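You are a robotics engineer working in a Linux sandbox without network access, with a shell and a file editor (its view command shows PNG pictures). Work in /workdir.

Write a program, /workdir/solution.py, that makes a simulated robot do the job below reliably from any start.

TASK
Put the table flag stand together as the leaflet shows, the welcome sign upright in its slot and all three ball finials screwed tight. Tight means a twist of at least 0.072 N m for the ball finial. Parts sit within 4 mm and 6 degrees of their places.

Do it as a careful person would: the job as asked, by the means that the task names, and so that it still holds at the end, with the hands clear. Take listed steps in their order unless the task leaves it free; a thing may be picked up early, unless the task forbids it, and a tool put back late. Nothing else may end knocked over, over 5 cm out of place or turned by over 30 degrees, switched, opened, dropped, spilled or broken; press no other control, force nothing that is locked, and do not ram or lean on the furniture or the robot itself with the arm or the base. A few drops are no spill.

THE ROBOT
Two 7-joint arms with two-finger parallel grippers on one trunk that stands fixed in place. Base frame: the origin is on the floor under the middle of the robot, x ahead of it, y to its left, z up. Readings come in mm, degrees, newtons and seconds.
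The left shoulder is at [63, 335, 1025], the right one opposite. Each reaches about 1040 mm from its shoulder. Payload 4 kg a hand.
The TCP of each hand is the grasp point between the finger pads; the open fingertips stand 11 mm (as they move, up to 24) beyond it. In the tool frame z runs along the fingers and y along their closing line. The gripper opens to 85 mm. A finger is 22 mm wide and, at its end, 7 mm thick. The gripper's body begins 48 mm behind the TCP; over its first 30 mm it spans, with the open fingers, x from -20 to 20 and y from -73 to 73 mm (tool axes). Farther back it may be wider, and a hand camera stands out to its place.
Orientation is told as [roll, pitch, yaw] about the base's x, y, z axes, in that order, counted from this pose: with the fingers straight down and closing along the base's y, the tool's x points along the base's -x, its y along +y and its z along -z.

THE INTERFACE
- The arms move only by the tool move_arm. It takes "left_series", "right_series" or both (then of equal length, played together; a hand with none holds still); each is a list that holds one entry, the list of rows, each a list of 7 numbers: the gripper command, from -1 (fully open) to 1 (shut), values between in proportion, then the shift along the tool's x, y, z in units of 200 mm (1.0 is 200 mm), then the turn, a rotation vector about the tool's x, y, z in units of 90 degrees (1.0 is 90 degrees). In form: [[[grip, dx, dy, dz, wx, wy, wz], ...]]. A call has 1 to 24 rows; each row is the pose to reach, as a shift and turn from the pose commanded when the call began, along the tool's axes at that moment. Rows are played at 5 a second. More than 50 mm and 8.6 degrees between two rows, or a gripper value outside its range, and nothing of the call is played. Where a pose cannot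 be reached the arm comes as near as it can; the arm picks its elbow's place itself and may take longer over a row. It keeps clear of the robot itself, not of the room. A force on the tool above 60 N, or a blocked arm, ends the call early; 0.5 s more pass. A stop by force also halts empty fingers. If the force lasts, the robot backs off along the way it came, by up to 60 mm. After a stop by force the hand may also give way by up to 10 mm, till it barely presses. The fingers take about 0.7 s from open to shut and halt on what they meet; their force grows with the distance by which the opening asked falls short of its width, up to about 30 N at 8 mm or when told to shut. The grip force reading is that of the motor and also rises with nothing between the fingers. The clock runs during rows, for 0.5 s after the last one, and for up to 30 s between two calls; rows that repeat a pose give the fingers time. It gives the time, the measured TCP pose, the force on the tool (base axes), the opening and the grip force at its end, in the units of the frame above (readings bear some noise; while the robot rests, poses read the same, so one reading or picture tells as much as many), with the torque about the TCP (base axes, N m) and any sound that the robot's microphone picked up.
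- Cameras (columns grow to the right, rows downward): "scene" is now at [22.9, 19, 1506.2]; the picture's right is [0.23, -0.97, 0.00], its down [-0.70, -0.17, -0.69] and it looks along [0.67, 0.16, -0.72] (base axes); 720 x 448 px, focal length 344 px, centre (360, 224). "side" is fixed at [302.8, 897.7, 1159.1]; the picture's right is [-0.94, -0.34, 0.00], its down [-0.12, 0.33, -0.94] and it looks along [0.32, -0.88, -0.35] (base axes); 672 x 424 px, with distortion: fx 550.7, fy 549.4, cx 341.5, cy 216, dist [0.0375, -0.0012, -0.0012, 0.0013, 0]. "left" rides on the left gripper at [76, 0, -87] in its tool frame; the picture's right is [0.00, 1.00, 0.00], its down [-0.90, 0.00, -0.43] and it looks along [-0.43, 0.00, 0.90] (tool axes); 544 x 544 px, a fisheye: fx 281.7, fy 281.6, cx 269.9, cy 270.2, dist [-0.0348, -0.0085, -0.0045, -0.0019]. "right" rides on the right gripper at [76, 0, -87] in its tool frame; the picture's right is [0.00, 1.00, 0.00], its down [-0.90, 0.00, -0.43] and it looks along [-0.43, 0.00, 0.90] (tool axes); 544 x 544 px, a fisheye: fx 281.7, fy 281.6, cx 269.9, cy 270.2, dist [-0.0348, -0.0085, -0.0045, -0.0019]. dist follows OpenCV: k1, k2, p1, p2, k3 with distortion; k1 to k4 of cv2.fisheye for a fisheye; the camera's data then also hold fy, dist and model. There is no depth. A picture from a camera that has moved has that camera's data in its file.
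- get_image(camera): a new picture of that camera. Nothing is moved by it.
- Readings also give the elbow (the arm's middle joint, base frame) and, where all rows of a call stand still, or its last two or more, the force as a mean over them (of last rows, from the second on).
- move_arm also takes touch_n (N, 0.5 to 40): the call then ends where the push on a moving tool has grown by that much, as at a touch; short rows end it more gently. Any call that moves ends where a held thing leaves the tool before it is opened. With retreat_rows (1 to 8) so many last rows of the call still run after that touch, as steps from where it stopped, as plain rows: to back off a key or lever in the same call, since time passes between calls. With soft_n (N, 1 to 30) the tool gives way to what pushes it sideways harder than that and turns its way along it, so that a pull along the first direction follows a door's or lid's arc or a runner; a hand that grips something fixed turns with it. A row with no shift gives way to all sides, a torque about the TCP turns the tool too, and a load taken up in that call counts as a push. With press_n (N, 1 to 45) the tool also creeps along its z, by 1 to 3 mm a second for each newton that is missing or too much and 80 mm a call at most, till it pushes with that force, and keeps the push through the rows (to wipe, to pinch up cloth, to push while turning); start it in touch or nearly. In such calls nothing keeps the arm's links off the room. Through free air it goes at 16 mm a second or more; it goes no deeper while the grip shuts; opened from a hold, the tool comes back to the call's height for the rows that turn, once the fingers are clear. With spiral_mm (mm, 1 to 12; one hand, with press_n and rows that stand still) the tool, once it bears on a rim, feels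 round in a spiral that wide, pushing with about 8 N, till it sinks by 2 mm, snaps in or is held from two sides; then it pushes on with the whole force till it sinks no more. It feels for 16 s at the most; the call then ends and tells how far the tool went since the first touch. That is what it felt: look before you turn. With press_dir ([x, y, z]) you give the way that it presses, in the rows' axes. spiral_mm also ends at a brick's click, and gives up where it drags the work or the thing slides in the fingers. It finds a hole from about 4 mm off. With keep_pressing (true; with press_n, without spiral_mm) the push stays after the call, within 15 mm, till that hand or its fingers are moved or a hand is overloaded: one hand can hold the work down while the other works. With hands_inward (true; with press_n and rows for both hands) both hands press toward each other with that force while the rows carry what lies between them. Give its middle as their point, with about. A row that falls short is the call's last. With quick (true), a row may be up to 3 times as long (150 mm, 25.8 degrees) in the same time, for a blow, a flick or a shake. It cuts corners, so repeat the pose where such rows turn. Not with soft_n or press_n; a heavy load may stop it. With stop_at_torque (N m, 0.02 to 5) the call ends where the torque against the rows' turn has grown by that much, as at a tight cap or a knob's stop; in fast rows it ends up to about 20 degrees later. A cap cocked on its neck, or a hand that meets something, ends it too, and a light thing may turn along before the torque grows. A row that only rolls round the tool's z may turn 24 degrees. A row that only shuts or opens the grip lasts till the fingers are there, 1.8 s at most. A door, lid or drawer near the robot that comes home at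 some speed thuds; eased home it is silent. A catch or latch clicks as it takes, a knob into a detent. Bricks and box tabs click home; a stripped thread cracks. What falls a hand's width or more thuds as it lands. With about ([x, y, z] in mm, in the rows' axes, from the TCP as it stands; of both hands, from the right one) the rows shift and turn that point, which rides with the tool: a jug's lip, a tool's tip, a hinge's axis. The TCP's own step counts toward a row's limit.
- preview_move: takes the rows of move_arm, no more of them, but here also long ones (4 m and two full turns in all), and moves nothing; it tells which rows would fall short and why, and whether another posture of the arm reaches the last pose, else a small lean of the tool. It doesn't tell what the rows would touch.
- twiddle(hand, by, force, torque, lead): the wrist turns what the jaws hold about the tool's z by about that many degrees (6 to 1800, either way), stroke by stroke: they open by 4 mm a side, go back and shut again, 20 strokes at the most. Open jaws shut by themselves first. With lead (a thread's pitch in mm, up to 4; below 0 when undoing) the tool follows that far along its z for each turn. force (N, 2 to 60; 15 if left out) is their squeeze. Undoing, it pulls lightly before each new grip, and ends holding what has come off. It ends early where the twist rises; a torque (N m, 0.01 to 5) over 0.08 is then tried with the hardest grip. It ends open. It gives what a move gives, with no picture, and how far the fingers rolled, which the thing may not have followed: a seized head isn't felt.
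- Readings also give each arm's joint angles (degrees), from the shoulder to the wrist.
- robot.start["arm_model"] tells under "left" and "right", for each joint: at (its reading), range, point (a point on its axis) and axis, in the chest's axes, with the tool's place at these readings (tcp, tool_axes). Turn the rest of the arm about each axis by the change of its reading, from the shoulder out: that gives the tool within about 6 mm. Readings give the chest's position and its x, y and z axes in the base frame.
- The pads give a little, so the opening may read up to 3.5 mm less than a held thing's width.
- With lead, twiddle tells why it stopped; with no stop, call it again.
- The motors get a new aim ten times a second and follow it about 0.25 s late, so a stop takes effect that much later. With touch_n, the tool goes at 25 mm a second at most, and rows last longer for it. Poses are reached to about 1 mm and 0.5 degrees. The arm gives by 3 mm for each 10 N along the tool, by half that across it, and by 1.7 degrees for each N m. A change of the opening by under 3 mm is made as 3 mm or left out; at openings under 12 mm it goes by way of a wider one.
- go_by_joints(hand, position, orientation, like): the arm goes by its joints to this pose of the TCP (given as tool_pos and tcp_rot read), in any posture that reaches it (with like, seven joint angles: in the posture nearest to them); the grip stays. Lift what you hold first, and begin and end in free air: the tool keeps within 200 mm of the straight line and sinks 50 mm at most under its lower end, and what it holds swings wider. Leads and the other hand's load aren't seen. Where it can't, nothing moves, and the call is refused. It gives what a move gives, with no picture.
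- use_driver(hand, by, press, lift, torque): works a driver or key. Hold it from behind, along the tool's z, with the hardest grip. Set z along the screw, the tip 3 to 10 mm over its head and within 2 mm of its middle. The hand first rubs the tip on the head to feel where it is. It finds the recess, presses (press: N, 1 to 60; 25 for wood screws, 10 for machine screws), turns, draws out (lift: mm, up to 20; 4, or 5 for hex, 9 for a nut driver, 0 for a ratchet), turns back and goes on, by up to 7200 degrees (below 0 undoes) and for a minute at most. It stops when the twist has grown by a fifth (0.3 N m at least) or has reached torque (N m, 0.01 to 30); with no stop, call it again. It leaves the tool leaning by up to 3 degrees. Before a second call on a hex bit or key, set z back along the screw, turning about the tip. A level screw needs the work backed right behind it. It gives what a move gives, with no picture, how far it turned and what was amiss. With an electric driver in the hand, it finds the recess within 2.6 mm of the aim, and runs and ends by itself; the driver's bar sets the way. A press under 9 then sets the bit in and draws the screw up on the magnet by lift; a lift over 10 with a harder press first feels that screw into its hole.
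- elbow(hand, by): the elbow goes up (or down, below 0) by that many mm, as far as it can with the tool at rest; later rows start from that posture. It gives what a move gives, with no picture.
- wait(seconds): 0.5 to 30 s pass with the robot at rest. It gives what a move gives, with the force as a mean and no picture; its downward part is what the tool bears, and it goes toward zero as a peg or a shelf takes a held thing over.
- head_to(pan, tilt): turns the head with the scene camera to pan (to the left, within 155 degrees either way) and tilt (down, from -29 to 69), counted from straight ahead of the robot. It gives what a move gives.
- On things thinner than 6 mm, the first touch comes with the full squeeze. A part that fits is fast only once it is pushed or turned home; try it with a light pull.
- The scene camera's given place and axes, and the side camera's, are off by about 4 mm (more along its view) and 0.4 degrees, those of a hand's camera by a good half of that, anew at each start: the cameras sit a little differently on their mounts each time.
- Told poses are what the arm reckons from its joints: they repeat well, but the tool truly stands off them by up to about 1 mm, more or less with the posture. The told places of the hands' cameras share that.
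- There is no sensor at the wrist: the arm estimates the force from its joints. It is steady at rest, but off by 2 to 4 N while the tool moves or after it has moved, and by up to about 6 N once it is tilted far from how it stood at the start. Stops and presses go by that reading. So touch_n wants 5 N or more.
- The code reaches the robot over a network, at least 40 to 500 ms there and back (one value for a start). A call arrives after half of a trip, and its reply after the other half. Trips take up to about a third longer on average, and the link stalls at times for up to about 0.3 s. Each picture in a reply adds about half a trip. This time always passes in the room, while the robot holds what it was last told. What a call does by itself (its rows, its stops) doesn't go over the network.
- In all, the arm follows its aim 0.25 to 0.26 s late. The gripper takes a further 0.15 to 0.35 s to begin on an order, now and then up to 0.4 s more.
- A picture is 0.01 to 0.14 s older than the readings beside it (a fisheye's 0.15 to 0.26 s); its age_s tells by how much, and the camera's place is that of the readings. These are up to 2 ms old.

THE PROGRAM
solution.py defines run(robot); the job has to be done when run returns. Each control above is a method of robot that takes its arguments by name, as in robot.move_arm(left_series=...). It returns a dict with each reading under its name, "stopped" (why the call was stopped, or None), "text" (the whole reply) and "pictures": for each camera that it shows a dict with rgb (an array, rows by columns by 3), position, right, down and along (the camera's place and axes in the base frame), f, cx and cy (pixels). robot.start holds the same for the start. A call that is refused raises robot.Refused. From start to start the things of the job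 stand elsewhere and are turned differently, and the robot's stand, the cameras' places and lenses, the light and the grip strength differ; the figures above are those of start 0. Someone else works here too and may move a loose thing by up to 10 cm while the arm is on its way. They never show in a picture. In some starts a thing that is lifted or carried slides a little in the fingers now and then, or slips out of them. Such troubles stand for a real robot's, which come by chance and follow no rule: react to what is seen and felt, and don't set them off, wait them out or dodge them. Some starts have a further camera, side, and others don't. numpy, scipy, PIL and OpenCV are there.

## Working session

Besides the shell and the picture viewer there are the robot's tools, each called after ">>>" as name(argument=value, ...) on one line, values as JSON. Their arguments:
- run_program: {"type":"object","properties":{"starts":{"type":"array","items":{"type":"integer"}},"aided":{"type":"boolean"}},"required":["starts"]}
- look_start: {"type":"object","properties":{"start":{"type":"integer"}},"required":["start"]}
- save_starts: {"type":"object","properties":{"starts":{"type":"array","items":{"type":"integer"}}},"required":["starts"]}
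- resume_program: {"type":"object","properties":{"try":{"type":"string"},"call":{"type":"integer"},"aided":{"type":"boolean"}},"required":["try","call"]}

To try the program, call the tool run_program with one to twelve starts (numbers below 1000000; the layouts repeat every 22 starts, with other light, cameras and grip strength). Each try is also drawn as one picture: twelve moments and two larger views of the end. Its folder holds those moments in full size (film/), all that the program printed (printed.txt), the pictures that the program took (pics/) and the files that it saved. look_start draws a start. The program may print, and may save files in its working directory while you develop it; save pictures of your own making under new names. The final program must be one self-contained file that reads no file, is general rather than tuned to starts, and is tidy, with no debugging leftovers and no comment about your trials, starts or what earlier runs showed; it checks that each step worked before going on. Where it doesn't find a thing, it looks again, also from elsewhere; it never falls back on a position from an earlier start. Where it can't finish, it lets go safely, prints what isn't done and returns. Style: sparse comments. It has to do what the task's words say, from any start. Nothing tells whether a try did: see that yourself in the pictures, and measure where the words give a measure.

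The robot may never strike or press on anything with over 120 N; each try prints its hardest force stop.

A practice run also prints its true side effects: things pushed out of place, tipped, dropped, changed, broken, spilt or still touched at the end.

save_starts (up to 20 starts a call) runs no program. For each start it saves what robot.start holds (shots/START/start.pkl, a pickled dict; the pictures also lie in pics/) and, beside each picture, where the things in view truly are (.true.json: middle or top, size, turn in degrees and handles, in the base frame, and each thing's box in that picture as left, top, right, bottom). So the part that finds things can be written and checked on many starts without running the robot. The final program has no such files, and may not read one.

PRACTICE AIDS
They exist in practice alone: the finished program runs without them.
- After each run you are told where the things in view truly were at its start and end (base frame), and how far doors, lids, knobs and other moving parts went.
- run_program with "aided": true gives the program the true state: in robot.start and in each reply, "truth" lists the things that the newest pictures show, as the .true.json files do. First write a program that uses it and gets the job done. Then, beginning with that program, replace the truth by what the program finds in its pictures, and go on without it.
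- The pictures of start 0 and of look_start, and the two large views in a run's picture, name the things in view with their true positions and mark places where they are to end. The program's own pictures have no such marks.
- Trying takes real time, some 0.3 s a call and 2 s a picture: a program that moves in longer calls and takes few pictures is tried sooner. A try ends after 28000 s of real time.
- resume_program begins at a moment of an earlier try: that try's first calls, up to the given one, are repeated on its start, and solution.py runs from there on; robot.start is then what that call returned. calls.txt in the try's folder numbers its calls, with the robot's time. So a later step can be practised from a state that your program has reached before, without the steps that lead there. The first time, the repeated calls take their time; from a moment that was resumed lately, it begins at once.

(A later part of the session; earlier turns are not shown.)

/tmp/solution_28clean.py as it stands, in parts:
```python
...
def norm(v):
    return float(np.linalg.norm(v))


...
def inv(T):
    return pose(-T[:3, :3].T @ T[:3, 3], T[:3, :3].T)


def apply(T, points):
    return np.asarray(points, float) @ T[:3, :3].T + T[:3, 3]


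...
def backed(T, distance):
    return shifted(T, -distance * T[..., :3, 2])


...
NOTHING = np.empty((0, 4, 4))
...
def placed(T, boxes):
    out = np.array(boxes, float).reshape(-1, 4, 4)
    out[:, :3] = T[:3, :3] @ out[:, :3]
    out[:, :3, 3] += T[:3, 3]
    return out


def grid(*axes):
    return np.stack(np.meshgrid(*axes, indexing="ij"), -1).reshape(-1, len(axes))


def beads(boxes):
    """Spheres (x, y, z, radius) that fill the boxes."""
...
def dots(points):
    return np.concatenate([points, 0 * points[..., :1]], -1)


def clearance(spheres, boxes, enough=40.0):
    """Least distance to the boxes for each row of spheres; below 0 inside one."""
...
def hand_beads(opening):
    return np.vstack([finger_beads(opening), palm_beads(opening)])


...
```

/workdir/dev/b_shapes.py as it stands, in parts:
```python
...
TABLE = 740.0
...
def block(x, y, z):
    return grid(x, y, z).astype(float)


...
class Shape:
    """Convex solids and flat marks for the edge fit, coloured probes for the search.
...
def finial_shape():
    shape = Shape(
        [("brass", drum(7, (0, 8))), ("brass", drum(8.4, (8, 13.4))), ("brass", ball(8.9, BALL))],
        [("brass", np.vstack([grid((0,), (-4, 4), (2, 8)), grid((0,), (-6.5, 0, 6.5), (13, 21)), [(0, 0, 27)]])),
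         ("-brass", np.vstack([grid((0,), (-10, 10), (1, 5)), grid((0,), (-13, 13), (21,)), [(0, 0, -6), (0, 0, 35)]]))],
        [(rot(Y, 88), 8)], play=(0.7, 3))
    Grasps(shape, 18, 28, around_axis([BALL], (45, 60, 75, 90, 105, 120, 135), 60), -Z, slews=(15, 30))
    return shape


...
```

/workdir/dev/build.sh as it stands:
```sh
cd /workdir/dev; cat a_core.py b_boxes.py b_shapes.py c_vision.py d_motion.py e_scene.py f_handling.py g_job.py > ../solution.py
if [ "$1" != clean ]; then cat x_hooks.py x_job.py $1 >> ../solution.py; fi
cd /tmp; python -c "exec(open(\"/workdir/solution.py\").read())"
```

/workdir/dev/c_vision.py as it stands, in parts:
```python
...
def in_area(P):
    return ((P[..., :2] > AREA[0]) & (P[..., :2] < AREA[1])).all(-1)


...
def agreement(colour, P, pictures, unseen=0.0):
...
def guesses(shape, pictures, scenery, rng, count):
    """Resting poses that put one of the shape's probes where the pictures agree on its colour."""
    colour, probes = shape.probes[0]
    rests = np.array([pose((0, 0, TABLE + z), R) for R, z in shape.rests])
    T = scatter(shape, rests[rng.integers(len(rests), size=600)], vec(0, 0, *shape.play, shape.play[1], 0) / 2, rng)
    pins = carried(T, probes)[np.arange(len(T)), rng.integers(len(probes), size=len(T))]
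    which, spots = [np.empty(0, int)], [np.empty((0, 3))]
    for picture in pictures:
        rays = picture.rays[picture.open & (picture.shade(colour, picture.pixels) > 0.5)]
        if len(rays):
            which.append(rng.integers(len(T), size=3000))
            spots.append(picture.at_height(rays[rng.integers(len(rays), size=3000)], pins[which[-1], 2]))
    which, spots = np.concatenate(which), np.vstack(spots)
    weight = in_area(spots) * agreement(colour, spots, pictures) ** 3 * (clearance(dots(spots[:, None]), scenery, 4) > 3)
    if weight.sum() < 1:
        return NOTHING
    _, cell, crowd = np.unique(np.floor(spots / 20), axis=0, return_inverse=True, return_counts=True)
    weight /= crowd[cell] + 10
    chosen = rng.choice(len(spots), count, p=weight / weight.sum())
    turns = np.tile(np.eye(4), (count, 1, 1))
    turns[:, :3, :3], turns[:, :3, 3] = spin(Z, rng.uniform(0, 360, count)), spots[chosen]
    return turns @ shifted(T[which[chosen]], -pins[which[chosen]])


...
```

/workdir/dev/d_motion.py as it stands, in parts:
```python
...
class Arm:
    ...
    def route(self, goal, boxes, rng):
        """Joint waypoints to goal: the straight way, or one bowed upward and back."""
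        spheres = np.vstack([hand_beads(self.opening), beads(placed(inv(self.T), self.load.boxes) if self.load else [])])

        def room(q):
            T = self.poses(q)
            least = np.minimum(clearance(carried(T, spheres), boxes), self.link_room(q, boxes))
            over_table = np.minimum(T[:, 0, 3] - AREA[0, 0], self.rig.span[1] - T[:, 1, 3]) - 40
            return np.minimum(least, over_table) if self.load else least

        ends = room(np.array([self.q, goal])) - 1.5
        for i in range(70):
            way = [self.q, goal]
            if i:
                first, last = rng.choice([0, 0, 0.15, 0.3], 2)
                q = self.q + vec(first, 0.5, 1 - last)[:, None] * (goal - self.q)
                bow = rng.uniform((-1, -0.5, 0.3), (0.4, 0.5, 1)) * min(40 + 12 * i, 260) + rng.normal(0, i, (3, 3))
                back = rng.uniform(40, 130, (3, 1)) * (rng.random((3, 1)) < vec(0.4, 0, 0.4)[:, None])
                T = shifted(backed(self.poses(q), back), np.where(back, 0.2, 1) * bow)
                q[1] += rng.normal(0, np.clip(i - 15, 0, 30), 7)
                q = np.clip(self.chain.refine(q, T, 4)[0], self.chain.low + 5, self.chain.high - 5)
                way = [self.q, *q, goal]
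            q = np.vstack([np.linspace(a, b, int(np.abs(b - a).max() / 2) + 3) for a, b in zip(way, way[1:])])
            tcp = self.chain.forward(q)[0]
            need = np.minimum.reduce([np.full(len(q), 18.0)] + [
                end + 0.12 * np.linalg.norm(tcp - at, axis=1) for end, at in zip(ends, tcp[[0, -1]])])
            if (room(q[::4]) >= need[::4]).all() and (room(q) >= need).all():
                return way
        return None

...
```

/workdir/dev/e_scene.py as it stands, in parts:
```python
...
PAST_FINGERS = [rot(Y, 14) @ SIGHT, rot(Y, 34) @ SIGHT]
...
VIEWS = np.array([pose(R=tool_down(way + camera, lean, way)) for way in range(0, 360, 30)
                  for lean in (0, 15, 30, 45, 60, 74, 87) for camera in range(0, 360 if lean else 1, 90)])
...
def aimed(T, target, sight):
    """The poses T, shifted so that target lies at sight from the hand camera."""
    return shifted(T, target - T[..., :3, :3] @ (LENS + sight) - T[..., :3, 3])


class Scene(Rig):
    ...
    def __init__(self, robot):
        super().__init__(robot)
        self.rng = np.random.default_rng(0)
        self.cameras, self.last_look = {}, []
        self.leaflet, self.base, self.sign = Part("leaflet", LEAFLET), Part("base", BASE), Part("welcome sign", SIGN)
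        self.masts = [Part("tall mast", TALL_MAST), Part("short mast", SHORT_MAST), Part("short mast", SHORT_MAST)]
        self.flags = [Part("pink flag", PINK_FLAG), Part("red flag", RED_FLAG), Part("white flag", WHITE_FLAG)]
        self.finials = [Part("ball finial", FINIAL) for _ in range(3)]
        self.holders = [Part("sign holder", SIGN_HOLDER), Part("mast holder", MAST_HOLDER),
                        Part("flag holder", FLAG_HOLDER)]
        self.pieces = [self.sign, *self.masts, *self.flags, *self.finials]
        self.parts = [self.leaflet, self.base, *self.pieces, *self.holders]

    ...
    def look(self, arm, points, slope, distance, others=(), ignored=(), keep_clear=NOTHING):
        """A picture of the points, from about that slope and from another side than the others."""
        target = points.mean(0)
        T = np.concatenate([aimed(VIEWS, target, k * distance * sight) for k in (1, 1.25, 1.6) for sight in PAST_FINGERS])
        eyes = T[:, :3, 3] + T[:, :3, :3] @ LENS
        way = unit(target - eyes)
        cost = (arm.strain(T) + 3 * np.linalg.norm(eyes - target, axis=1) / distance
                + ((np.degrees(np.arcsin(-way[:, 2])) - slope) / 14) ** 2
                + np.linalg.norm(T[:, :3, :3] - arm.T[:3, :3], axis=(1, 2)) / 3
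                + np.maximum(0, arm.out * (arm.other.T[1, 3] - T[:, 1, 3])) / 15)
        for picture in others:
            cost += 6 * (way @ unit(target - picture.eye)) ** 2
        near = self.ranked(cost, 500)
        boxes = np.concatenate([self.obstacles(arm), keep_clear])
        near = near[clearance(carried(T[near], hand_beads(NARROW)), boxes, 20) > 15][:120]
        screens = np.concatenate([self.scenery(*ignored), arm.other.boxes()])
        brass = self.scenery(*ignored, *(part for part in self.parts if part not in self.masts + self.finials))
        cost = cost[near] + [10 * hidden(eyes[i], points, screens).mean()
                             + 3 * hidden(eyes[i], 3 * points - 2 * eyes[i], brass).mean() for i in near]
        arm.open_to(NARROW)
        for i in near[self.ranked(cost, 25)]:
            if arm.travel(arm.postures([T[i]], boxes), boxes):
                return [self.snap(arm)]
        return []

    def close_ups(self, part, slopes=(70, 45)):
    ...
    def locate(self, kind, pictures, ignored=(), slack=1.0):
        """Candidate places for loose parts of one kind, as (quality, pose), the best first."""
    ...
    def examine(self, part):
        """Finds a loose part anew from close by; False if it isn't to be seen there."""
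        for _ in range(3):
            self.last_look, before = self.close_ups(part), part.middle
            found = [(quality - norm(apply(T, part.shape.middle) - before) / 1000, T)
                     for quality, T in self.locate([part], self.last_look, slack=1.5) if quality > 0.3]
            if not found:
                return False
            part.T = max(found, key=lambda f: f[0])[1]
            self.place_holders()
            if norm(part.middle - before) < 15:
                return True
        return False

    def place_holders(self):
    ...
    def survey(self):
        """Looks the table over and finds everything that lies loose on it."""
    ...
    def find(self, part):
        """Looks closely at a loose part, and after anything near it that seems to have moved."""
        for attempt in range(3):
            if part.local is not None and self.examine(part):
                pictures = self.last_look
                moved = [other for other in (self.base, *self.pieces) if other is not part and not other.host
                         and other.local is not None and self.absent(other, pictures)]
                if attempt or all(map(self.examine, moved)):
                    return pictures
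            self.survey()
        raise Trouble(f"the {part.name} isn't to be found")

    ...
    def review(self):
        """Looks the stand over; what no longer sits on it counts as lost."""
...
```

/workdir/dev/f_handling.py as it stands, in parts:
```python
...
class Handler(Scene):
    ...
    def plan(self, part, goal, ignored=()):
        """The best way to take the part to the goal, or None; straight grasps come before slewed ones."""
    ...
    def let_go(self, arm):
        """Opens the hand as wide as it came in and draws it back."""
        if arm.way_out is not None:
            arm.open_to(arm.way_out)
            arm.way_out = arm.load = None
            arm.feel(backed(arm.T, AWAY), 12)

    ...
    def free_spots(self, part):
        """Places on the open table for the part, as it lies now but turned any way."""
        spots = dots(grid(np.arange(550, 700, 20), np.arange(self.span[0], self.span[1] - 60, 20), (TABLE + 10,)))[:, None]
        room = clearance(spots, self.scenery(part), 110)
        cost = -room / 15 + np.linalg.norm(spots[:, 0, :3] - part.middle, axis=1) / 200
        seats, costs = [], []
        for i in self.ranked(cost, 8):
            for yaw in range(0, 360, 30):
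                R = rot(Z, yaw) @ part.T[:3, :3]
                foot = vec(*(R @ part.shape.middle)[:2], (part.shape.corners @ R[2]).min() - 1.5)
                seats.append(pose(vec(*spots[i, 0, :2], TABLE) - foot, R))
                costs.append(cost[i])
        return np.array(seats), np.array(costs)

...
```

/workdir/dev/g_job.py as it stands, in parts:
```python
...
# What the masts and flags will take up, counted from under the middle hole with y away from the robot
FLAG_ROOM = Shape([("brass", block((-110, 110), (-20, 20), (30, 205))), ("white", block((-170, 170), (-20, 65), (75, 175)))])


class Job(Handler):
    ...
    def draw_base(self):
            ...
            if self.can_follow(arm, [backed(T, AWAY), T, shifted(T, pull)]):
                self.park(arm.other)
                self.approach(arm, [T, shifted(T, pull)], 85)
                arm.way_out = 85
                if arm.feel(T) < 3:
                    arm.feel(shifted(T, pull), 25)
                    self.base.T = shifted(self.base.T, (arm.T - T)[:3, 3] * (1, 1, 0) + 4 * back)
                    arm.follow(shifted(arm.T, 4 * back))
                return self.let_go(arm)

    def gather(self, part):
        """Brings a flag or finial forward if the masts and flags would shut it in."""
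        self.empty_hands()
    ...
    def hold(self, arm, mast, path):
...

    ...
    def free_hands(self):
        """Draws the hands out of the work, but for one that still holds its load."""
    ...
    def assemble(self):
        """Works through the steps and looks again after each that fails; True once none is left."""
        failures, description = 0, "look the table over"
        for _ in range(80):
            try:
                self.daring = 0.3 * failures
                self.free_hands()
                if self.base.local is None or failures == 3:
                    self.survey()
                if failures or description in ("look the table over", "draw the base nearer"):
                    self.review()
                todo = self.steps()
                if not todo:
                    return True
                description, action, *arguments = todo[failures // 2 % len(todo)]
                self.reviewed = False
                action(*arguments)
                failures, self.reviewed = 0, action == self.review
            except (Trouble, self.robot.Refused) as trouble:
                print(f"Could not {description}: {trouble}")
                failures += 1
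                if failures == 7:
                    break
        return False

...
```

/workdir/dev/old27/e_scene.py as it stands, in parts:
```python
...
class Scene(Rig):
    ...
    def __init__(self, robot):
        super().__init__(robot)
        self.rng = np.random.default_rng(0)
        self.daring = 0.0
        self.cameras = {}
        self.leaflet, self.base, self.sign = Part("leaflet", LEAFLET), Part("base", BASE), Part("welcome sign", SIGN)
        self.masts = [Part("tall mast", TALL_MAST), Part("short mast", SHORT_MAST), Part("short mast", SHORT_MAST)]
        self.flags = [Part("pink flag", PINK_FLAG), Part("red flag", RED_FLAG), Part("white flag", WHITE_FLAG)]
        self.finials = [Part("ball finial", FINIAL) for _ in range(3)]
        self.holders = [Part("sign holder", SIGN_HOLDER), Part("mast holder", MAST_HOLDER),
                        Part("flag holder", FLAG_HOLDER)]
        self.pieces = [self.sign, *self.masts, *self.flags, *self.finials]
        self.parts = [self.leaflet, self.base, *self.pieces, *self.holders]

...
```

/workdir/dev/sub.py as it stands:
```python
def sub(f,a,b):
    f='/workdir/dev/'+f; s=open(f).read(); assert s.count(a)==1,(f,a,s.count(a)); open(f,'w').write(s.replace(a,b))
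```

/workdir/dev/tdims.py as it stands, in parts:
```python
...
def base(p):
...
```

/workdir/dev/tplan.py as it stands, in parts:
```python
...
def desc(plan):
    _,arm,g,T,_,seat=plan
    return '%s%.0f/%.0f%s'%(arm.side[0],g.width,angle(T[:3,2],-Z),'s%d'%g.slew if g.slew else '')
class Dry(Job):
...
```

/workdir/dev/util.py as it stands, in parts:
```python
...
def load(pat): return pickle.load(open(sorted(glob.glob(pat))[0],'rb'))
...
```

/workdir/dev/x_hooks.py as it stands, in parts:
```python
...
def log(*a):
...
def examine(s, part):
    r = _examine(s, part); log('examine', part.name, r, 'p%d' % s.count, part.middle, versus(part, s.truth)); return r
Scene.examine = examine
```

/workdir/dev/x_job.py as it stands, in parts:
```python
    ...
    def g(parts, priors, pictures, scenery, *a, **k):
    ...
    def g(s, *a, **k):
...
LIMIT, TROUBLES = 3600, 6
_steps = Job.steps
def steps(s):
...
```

```bash
cd /workdir/dev; export OMP_NUM_THREADS=1; python - <<'EOF'
from sub import sub
sub('e_scene.py','self.cameras, self.last_look = {}, []','self.cameras = {}')
sub('e_scene.py','''        """Finds a loose part anew from close by; False if it isn't to be seen there."""
        for _ in range(3):
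            self.last_look, before = self.close_ups(part), part.middle
            found = [(quality - norm(apply(T, part.shape.middle) - before) / 1000, T)
                     for quality, T in self.locate([part], self.last_look, slack=1.5) if quality > 0.3]
            if not found:
                return False
            part.T = max(found, key=lambda f: f[0])[1]
            self.place_holders()
            if norm(part.middle - before) < 15:
                return True
        return False
''','''        """Finds a loose part anew from close by; gives the pictures, or none if it isn't to be seen there."""
        for _ in range(3):
            pictures, before = self.close_ups(part), part.middle
            found = [(quality - norm(apply(T, part.shape.middle) - before) / 1000, T)
                     for quality, T in self.locate([part], pictures, slack=1.5) if quality > 0.3]
            if not found:
                break
            part.T = max(found, key=lambda f: f[0])[1]
            self.place_holders()
            if norm(part.middle - before) < 15:
                return pictures
        return []
''')
sub('e_scene.py','''            if part.local is not None and self.examine(part):
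                pictures = self.last_look
''','''            pictures = [] if part.local is None else self.examine(part)
            if pictures:
''')
sub('g_job.py','''        for _ in range(80):
            try:
                self.daring = 0.3 * failures
                self.free_hands()
                if self.base.local is None or failures == 3:
                    self.survey()
                if failures or description in ("look the table over", "draw the base nearer"):
                    self.review()
''','''        for count in range(80):
            try:
                self.daring = 0.3 * failures
                self.free_hands()
                if failures == 3:
                    self.survey()
                if failures or not count:
                    self.review()
''')
sub('g_job.py','''                return self.let_go(arm)

    def gather''','''                self.let_go(arm)
                return self.review()

    def gather''')
sub('x_job.py','_steps = Job.steps','_steps = Job.steps')
sub('x_hooks.py',"log('examine', part.name, r,","log('examine', part.name, bool(r),")
sub('tplan.py',"'s%d'%g.slew if g.slew else '')","('s%d'%g.slew if g.slew else '')+('TAIL' if plan.hold[0,3]>70 and g.width<2 and plan.hold[0,2]<-.45 and backed(plan.hold,-16)[0,3]>52 else ''))")
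EOF
(python tplan.py 'range(0,22,2)' > /tmp/p0.txt & python tplan.py 'range(1,22,2)' > /tmp/p1.txt; wait); cat /tmp/p0.txt /tmp/p1.txt | sort -n | cut -c1-260; awk 'length>120{print FILENAME": "FNR": "length}' [a-g]_*.py
```

```text
0 True 16s x752 wh:l14/25>aside we:l4/0 sh:l12/45 sh:r12/45 ta:l12/45 wh:r55/0@30 pi:l2/30@45 re:r14/20@45 ba:l18/28 [l32/120] ba:l18/28 [l25/120] ba:l18/13 [l18/120]
1 True 30s x738 we:l4/15 sh:r12/45 sh:r12/45 ta:l12/45 wh:r2/45@0 pi:r2/45@-60 t105 re:r2/30@-30 t37 t37 ba:r18/28 [r32/120] ba:l18/28 [l32/120] ba:r18/2 [l18/120]
2 True 16s x742 ba:r18/28>aside we:l4/15 sh:r12/45 sh:r12/45 ta:l12/45 wh:l2/30@45 pi:l2/30@45 re:r2/45@75 ba:r18/13 [l40/120] ba:l18/2 [l32/120] ba:l18/28 [l18/150]
3 True 16s x737 ba:l18/2>aside we:l4/15 sh:r12/45 sh:l12/45 ta:l12/45 wh:l2/30@45 pi:l2/30@45 re:l2/30@45 ba:r18/28 [r32/120] ba:l18/28 [l32/120] ba:l18/28 [l18/120]
4 True 18s x739 wh:r14/21>aside ba:l18/17>aside we:l4/15 sh:r12/45 sh:r12/45 ta:l12/45 wh:r55/5@75 pi:l2/30@45 re:l2/30@45 ba:l18/28 [r32/120] ba:l18/28 [l32/120] ba:l18/13 [l18/120]
5 True 17s x714 re:l2/45>aside we:l4/0 sh:r12/45 sh:r12/45 ta:l12/45 wh:l2/30@45 pi:l2/30@45 re:r2/45@-15 t60 ba:l18/28 [l32/120] ba:l18/28 [l25/120] ba:l18/28 [l18/150]
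6 True 15s x718 ba:l18/28>aside we:l4/0 sh:r12/45 sh:r12/45 ta:l12/45 wh:l2/45@45 pi:r14/15@45 re:r2/45@-15 t60 ba:r18/28 [l25/120] ba:l18/28 [l18/120] ba:l18/28 [l18/150]
7 True 14s x712 we:l4/0 sh:l12/45 sh:l12/45 ta:l12/45 wh:l2/15@45 pi:r2/60s-30TAIL@-45 t90 re:l2/30@45 ba:l18/28 [l18/120] ba:l18/13 [l18/150] ba:l18/28 [l18/150]
8 True 14s x753 we:r4/30 sh:r12/45 sh:l12/45 ta:l12/45 wh:l2/30@60 pi:r2/45@-60 t105 re:l2/32@45 ba:r18/28 [r32/120] ba:l18/28 [l40/120] ba:l18/28 [l25/120]
9 True 30s x726 pi:l14/28>aside we:l4/0 sh:r12/45 sh:r12/45 ta:l12/45 wh:r2/30@-15 pi:r14/31@45 re:l2/30@45 ba:l18/28 [l32/120] ba:l18/13 [l25/120] ba:l18/13 [l18/150]
10 True 15s x737 ba:r18/17>aside ba:l18/28>aside we:l4/30 sh:r12/45 sh:r12/45 ta:l12/45 wh:l2/15@45 pi:r2/30@45 re:r2/30@45 ba:l18/13 [l18/150] ba:l18/28 [l18/120] ba:r18/28 [l18/120]
11 True 15s x749 ba:l18/28>aside we:l4/15 sh:r12/45 sh:l12/45 ta:l12/45 wh:r55/5@60 pi:l2/30@45 re:r2/45@-30 t37 t37 ba:l18/28 [r40/120] ba:l18/13 [l32/120] ba:l18/28 [l18/120]
12 True 15s x706 ba:l18/28s15>aside we:r4/30 sh:l12/45 sh:r12/45 ta:l12/45 wh:r2/30@45 pi:r2/15@45 re:l14/15@45 ba:r18/28 [l18/150] ba:r18/28 [r25/120] ba:r18/28 [r18/150]
13 True 20s x738 we:l4/30 sh:l12/45 sh:r12/45 ta:r12/45 wh:r2/30@45 pi:r2/30@-60 t-105 re:r2/30@45 ba:r18/28 [l18/150] ba:l18/28 [l32/120] ba:r18/28 [r25/120]
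14 True 17s x708 ba:l18/28>aside we:l4/0 sh:r12/45 sh:l12/45 ta:l12/45 wh:r2/30@60 pi:l2/15@45 re:r2/30@-15 t60 ba:l18/28 [r25/120] ba:l18/13 [l25/120] ba:l18/28 [l18/150]
15 True 14s x745 we:l4/15 sh:l12/45 sh:l12/45 ta:l12/45 wh:r55/5@30 pi:r14/36@45 re:l55/15@45 ba:l18/28 [l32/120] ba:l18/28 [l25/120] ba:l18/28 [l18/150]
16 True 22s x707 ba:l18/17>aside we:r4/15 sh:r12/45 sh:l12/45 ta:l12/45 wh:r55/0@45 pi:r14/60>aside pi:l2/15@-45 t90 re:l2/30@45 ba:l18/13 [r18/120] ba:l18/28 [l32/120] ba:l18/28 [l18/150]
17 True 15s x720 ba:l18/28>aside ba:r18/32>aside we:l4/0 sh:r12/45 sh:l12/45 ta:l12/45 wh:r2/30@75 pi:l2/15@45 re:r55/5@30 ba:l18/28 [l25/120] ba:r18/28 [l25/120] ba:l18/28 [l18/150]
18 True 19s x747 wh:l14/33>aside we:l4/0 sh:r12/45 sh:r12/45 ta:l12/45 wh:r55/5@30 pi:r14/75@60 re:l2/30@45 ba:r18/28 [l32/120] ba:l18/13 [l25/120] ba:l18/2 [l18/120]
19 True 17s x728 re:r55/20>aside ba:l18/2>aside we:l4/15 sh:l12/45 sh:l12/45 ta:l12/45 wh:l2/30@45 pi:l2/30@60 re:l55/10@30 ba:l18/28 [l18/150] ba:l18/17 [l18/150] ba:l18/28 [l18/120]
20 True 17s x719 ba:l18/2>aside we:l4/15 sh:r12/45 sh:r12/45 ta:l12/45 wh:l2/30@45 pi:l2/30@45 re:l2/30@45 ba:l18/13 [r25/120] ba:l18/43 [l32/120] ba:l18/13 [l18/120]
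21 True 16s x733 ba:l18/17s-15>aside we:r4/60 sh:r12/45 sh:r12/45 ta:l12/45 wh:r14/21@30 pi:r2/30@45 re:r55/10@30 ba:l18/28 [l18/150] ba:l18/2 [l18/120] ba:r18/13 [r18/120]
b_shapes.py: 111: 121
c_vision.py: 127: 121
d_motion.py: 81: 121
e_scene.py: 77: 122
f_handling.py: 270: 123
g_job.py: 9: 125
```

```bash
cd /workdir/dev; export OMP_NUM_THREADS=1; python - <<'EOF'
from sub import sub
sub('b_shapes.py','''         ("-brass", np.vstack([grid((0,), (-10, 10), (1, 5)), grid((0,), (-13, 13), (21,)), [(0, 0, -6), (0, 0, 35)]]))],''','''         ("-brass", np.vstack([grid((0,), (-10, 10), (1, 5)), grid((0,), (-13, 13), (21,)), -6 * Z, 35 * Z]))],''')
sub('c_vision.py','''    weight = in_area(spots) * agreement(colour, spots, pictures) ** 3 * (clearance(dots(spots[:, None]), scenery, 4) > 3)
''','''    possible = in_area(spots) & (clearance(dots(spots[:, None]), scenery, 4) > 3)
    weight = possible * agreement(colour, spots, pictures) ** 3
''')
sub('d_motion.py','''        spheres = np.vstack([hand_beads(self.opening), beads(placed(inv(self.T), self.load.boxes) if self.load else [])])
''','''        load = placed(inv(self.T), self.load.boxes) if self.load else NOTHING
        spheres = np.vstack([hand_beads(self.opening), beads(load)])
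''')
sub('e_scene.py','''        T = np.concatenate([aimed(VIEWS, target, k * distance * sight) for k in (1, 1.25, 1.6) for sight in PAST_FINGERS])
''','''        T = np.concatenate([aimed(VIEWS, target, k * distance * sight)
                            for k in (1, 1.25, 1.6) for sight in PAST_FINGERS])
''')
sub('f_handling.py','''        spots = dots(grid(np.arange(550, 700, 20), np.arange(self.span[0], self.span[1] - 60, 20), (TABLE + 10,)))[:, None]
''','''        ys = np.arange(self.span[0], self.span[1] - 60, 20)
        spots = dots(grid(np.arange(550, 700, 20), ys, (TABLE + 10,)))[:, None]
''')
sub('g_job.py','''FLAG_ROOM = Shape([("brass", block((-110, 110), (-20, 20), (30, 205))), ("white", block((-170, 170), (-20, 65), (75, 175)))])''','''FLAG_ROOM = Shape([("brass", block((-110, 110), (-20, 20), (30, 205))),
                   ("white", block((-170, 170), (-20, 65), (75, 175)))])''')
EOF
(python sim.py 3 | tail -4 | cut -c1-400 & python sim.py 12 drop=mast | tail -6 | cut -c1-400; wait); grep " twist \|left [0-9]" /tmp/sim3/log.txt | sed -n '30,50p' | cut -c1-50; sh build.sh
```

```text
1970 The flag stand is together.
1970 cpu 202 pictures 215
3 end [('ball ', 'short', 120), ('ball ', 'tall ', 120), ('ball ', 'short', 120), ('pink ', 'short', -0.1), ('red f', 'tall ', -0.2), ('short', 'base'), ('short', 'base'), ('tall ', 'base'), ('welco', 'base'), ('white', 'short', -0.1)]
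SIM: dropped
298 Could not set a mast: the held thing left the tool
915 Could not put the red flag on: the fingers closed to 18 mm
2187 The flag stand is together.
2187 cpu 219 pictures 234
12 end [('ball ', 'short', 100), ('ball ', 'short', 100), ('ball ', 'tall ', 170), ('pink ', 'short', 0.0), ('red f', 'tall ', -0.0), ('short', 'base'), ('short', 'base'), ('tall ', 'base'), ('welco', 'base'), ('white', 'short', -0.0)]
  1092   left 1.25
  1102  twist -120 open 17.3/11.6 grip 0/0 F [0, 0
  1103   left 0.98
  1112  twist -120 open 17.3/11.6 grip 0/0 F [0, 0
  1113   left 0.69
  1123  twist -120 open 17.3/11.6 grip 0/0 F [0, 0
  1124   left 0.41
  1132  twist -80 open 17.3/11.6 grip 0/0 F [0, 0,
  1133   left 0.24
  1140  twist -50 open 17.4/11.6 grip 0/0 F [0, 0,
  1141   left 0.16
  1146  twist -50 open 17.3/11.6 grip 0/0 F [0, 0,
  1147   left 0.00
  1153  twist -50 open 17.3/11.6 grip 0/0 F [0, 0,
  1154   left 0.00
  1160  twist -50 open 17.4/11.6 grip 0/0 F [0, 0,
  1161   left 0.00
  1166  twist -50 open 17.4/11.6 grip 0/0 F [0, 0,
  1167   left 0.00
  1180  twist 19 open 17.4/26.0 grip 0/0 F [0, 0, 
  1311   left 4.89
```

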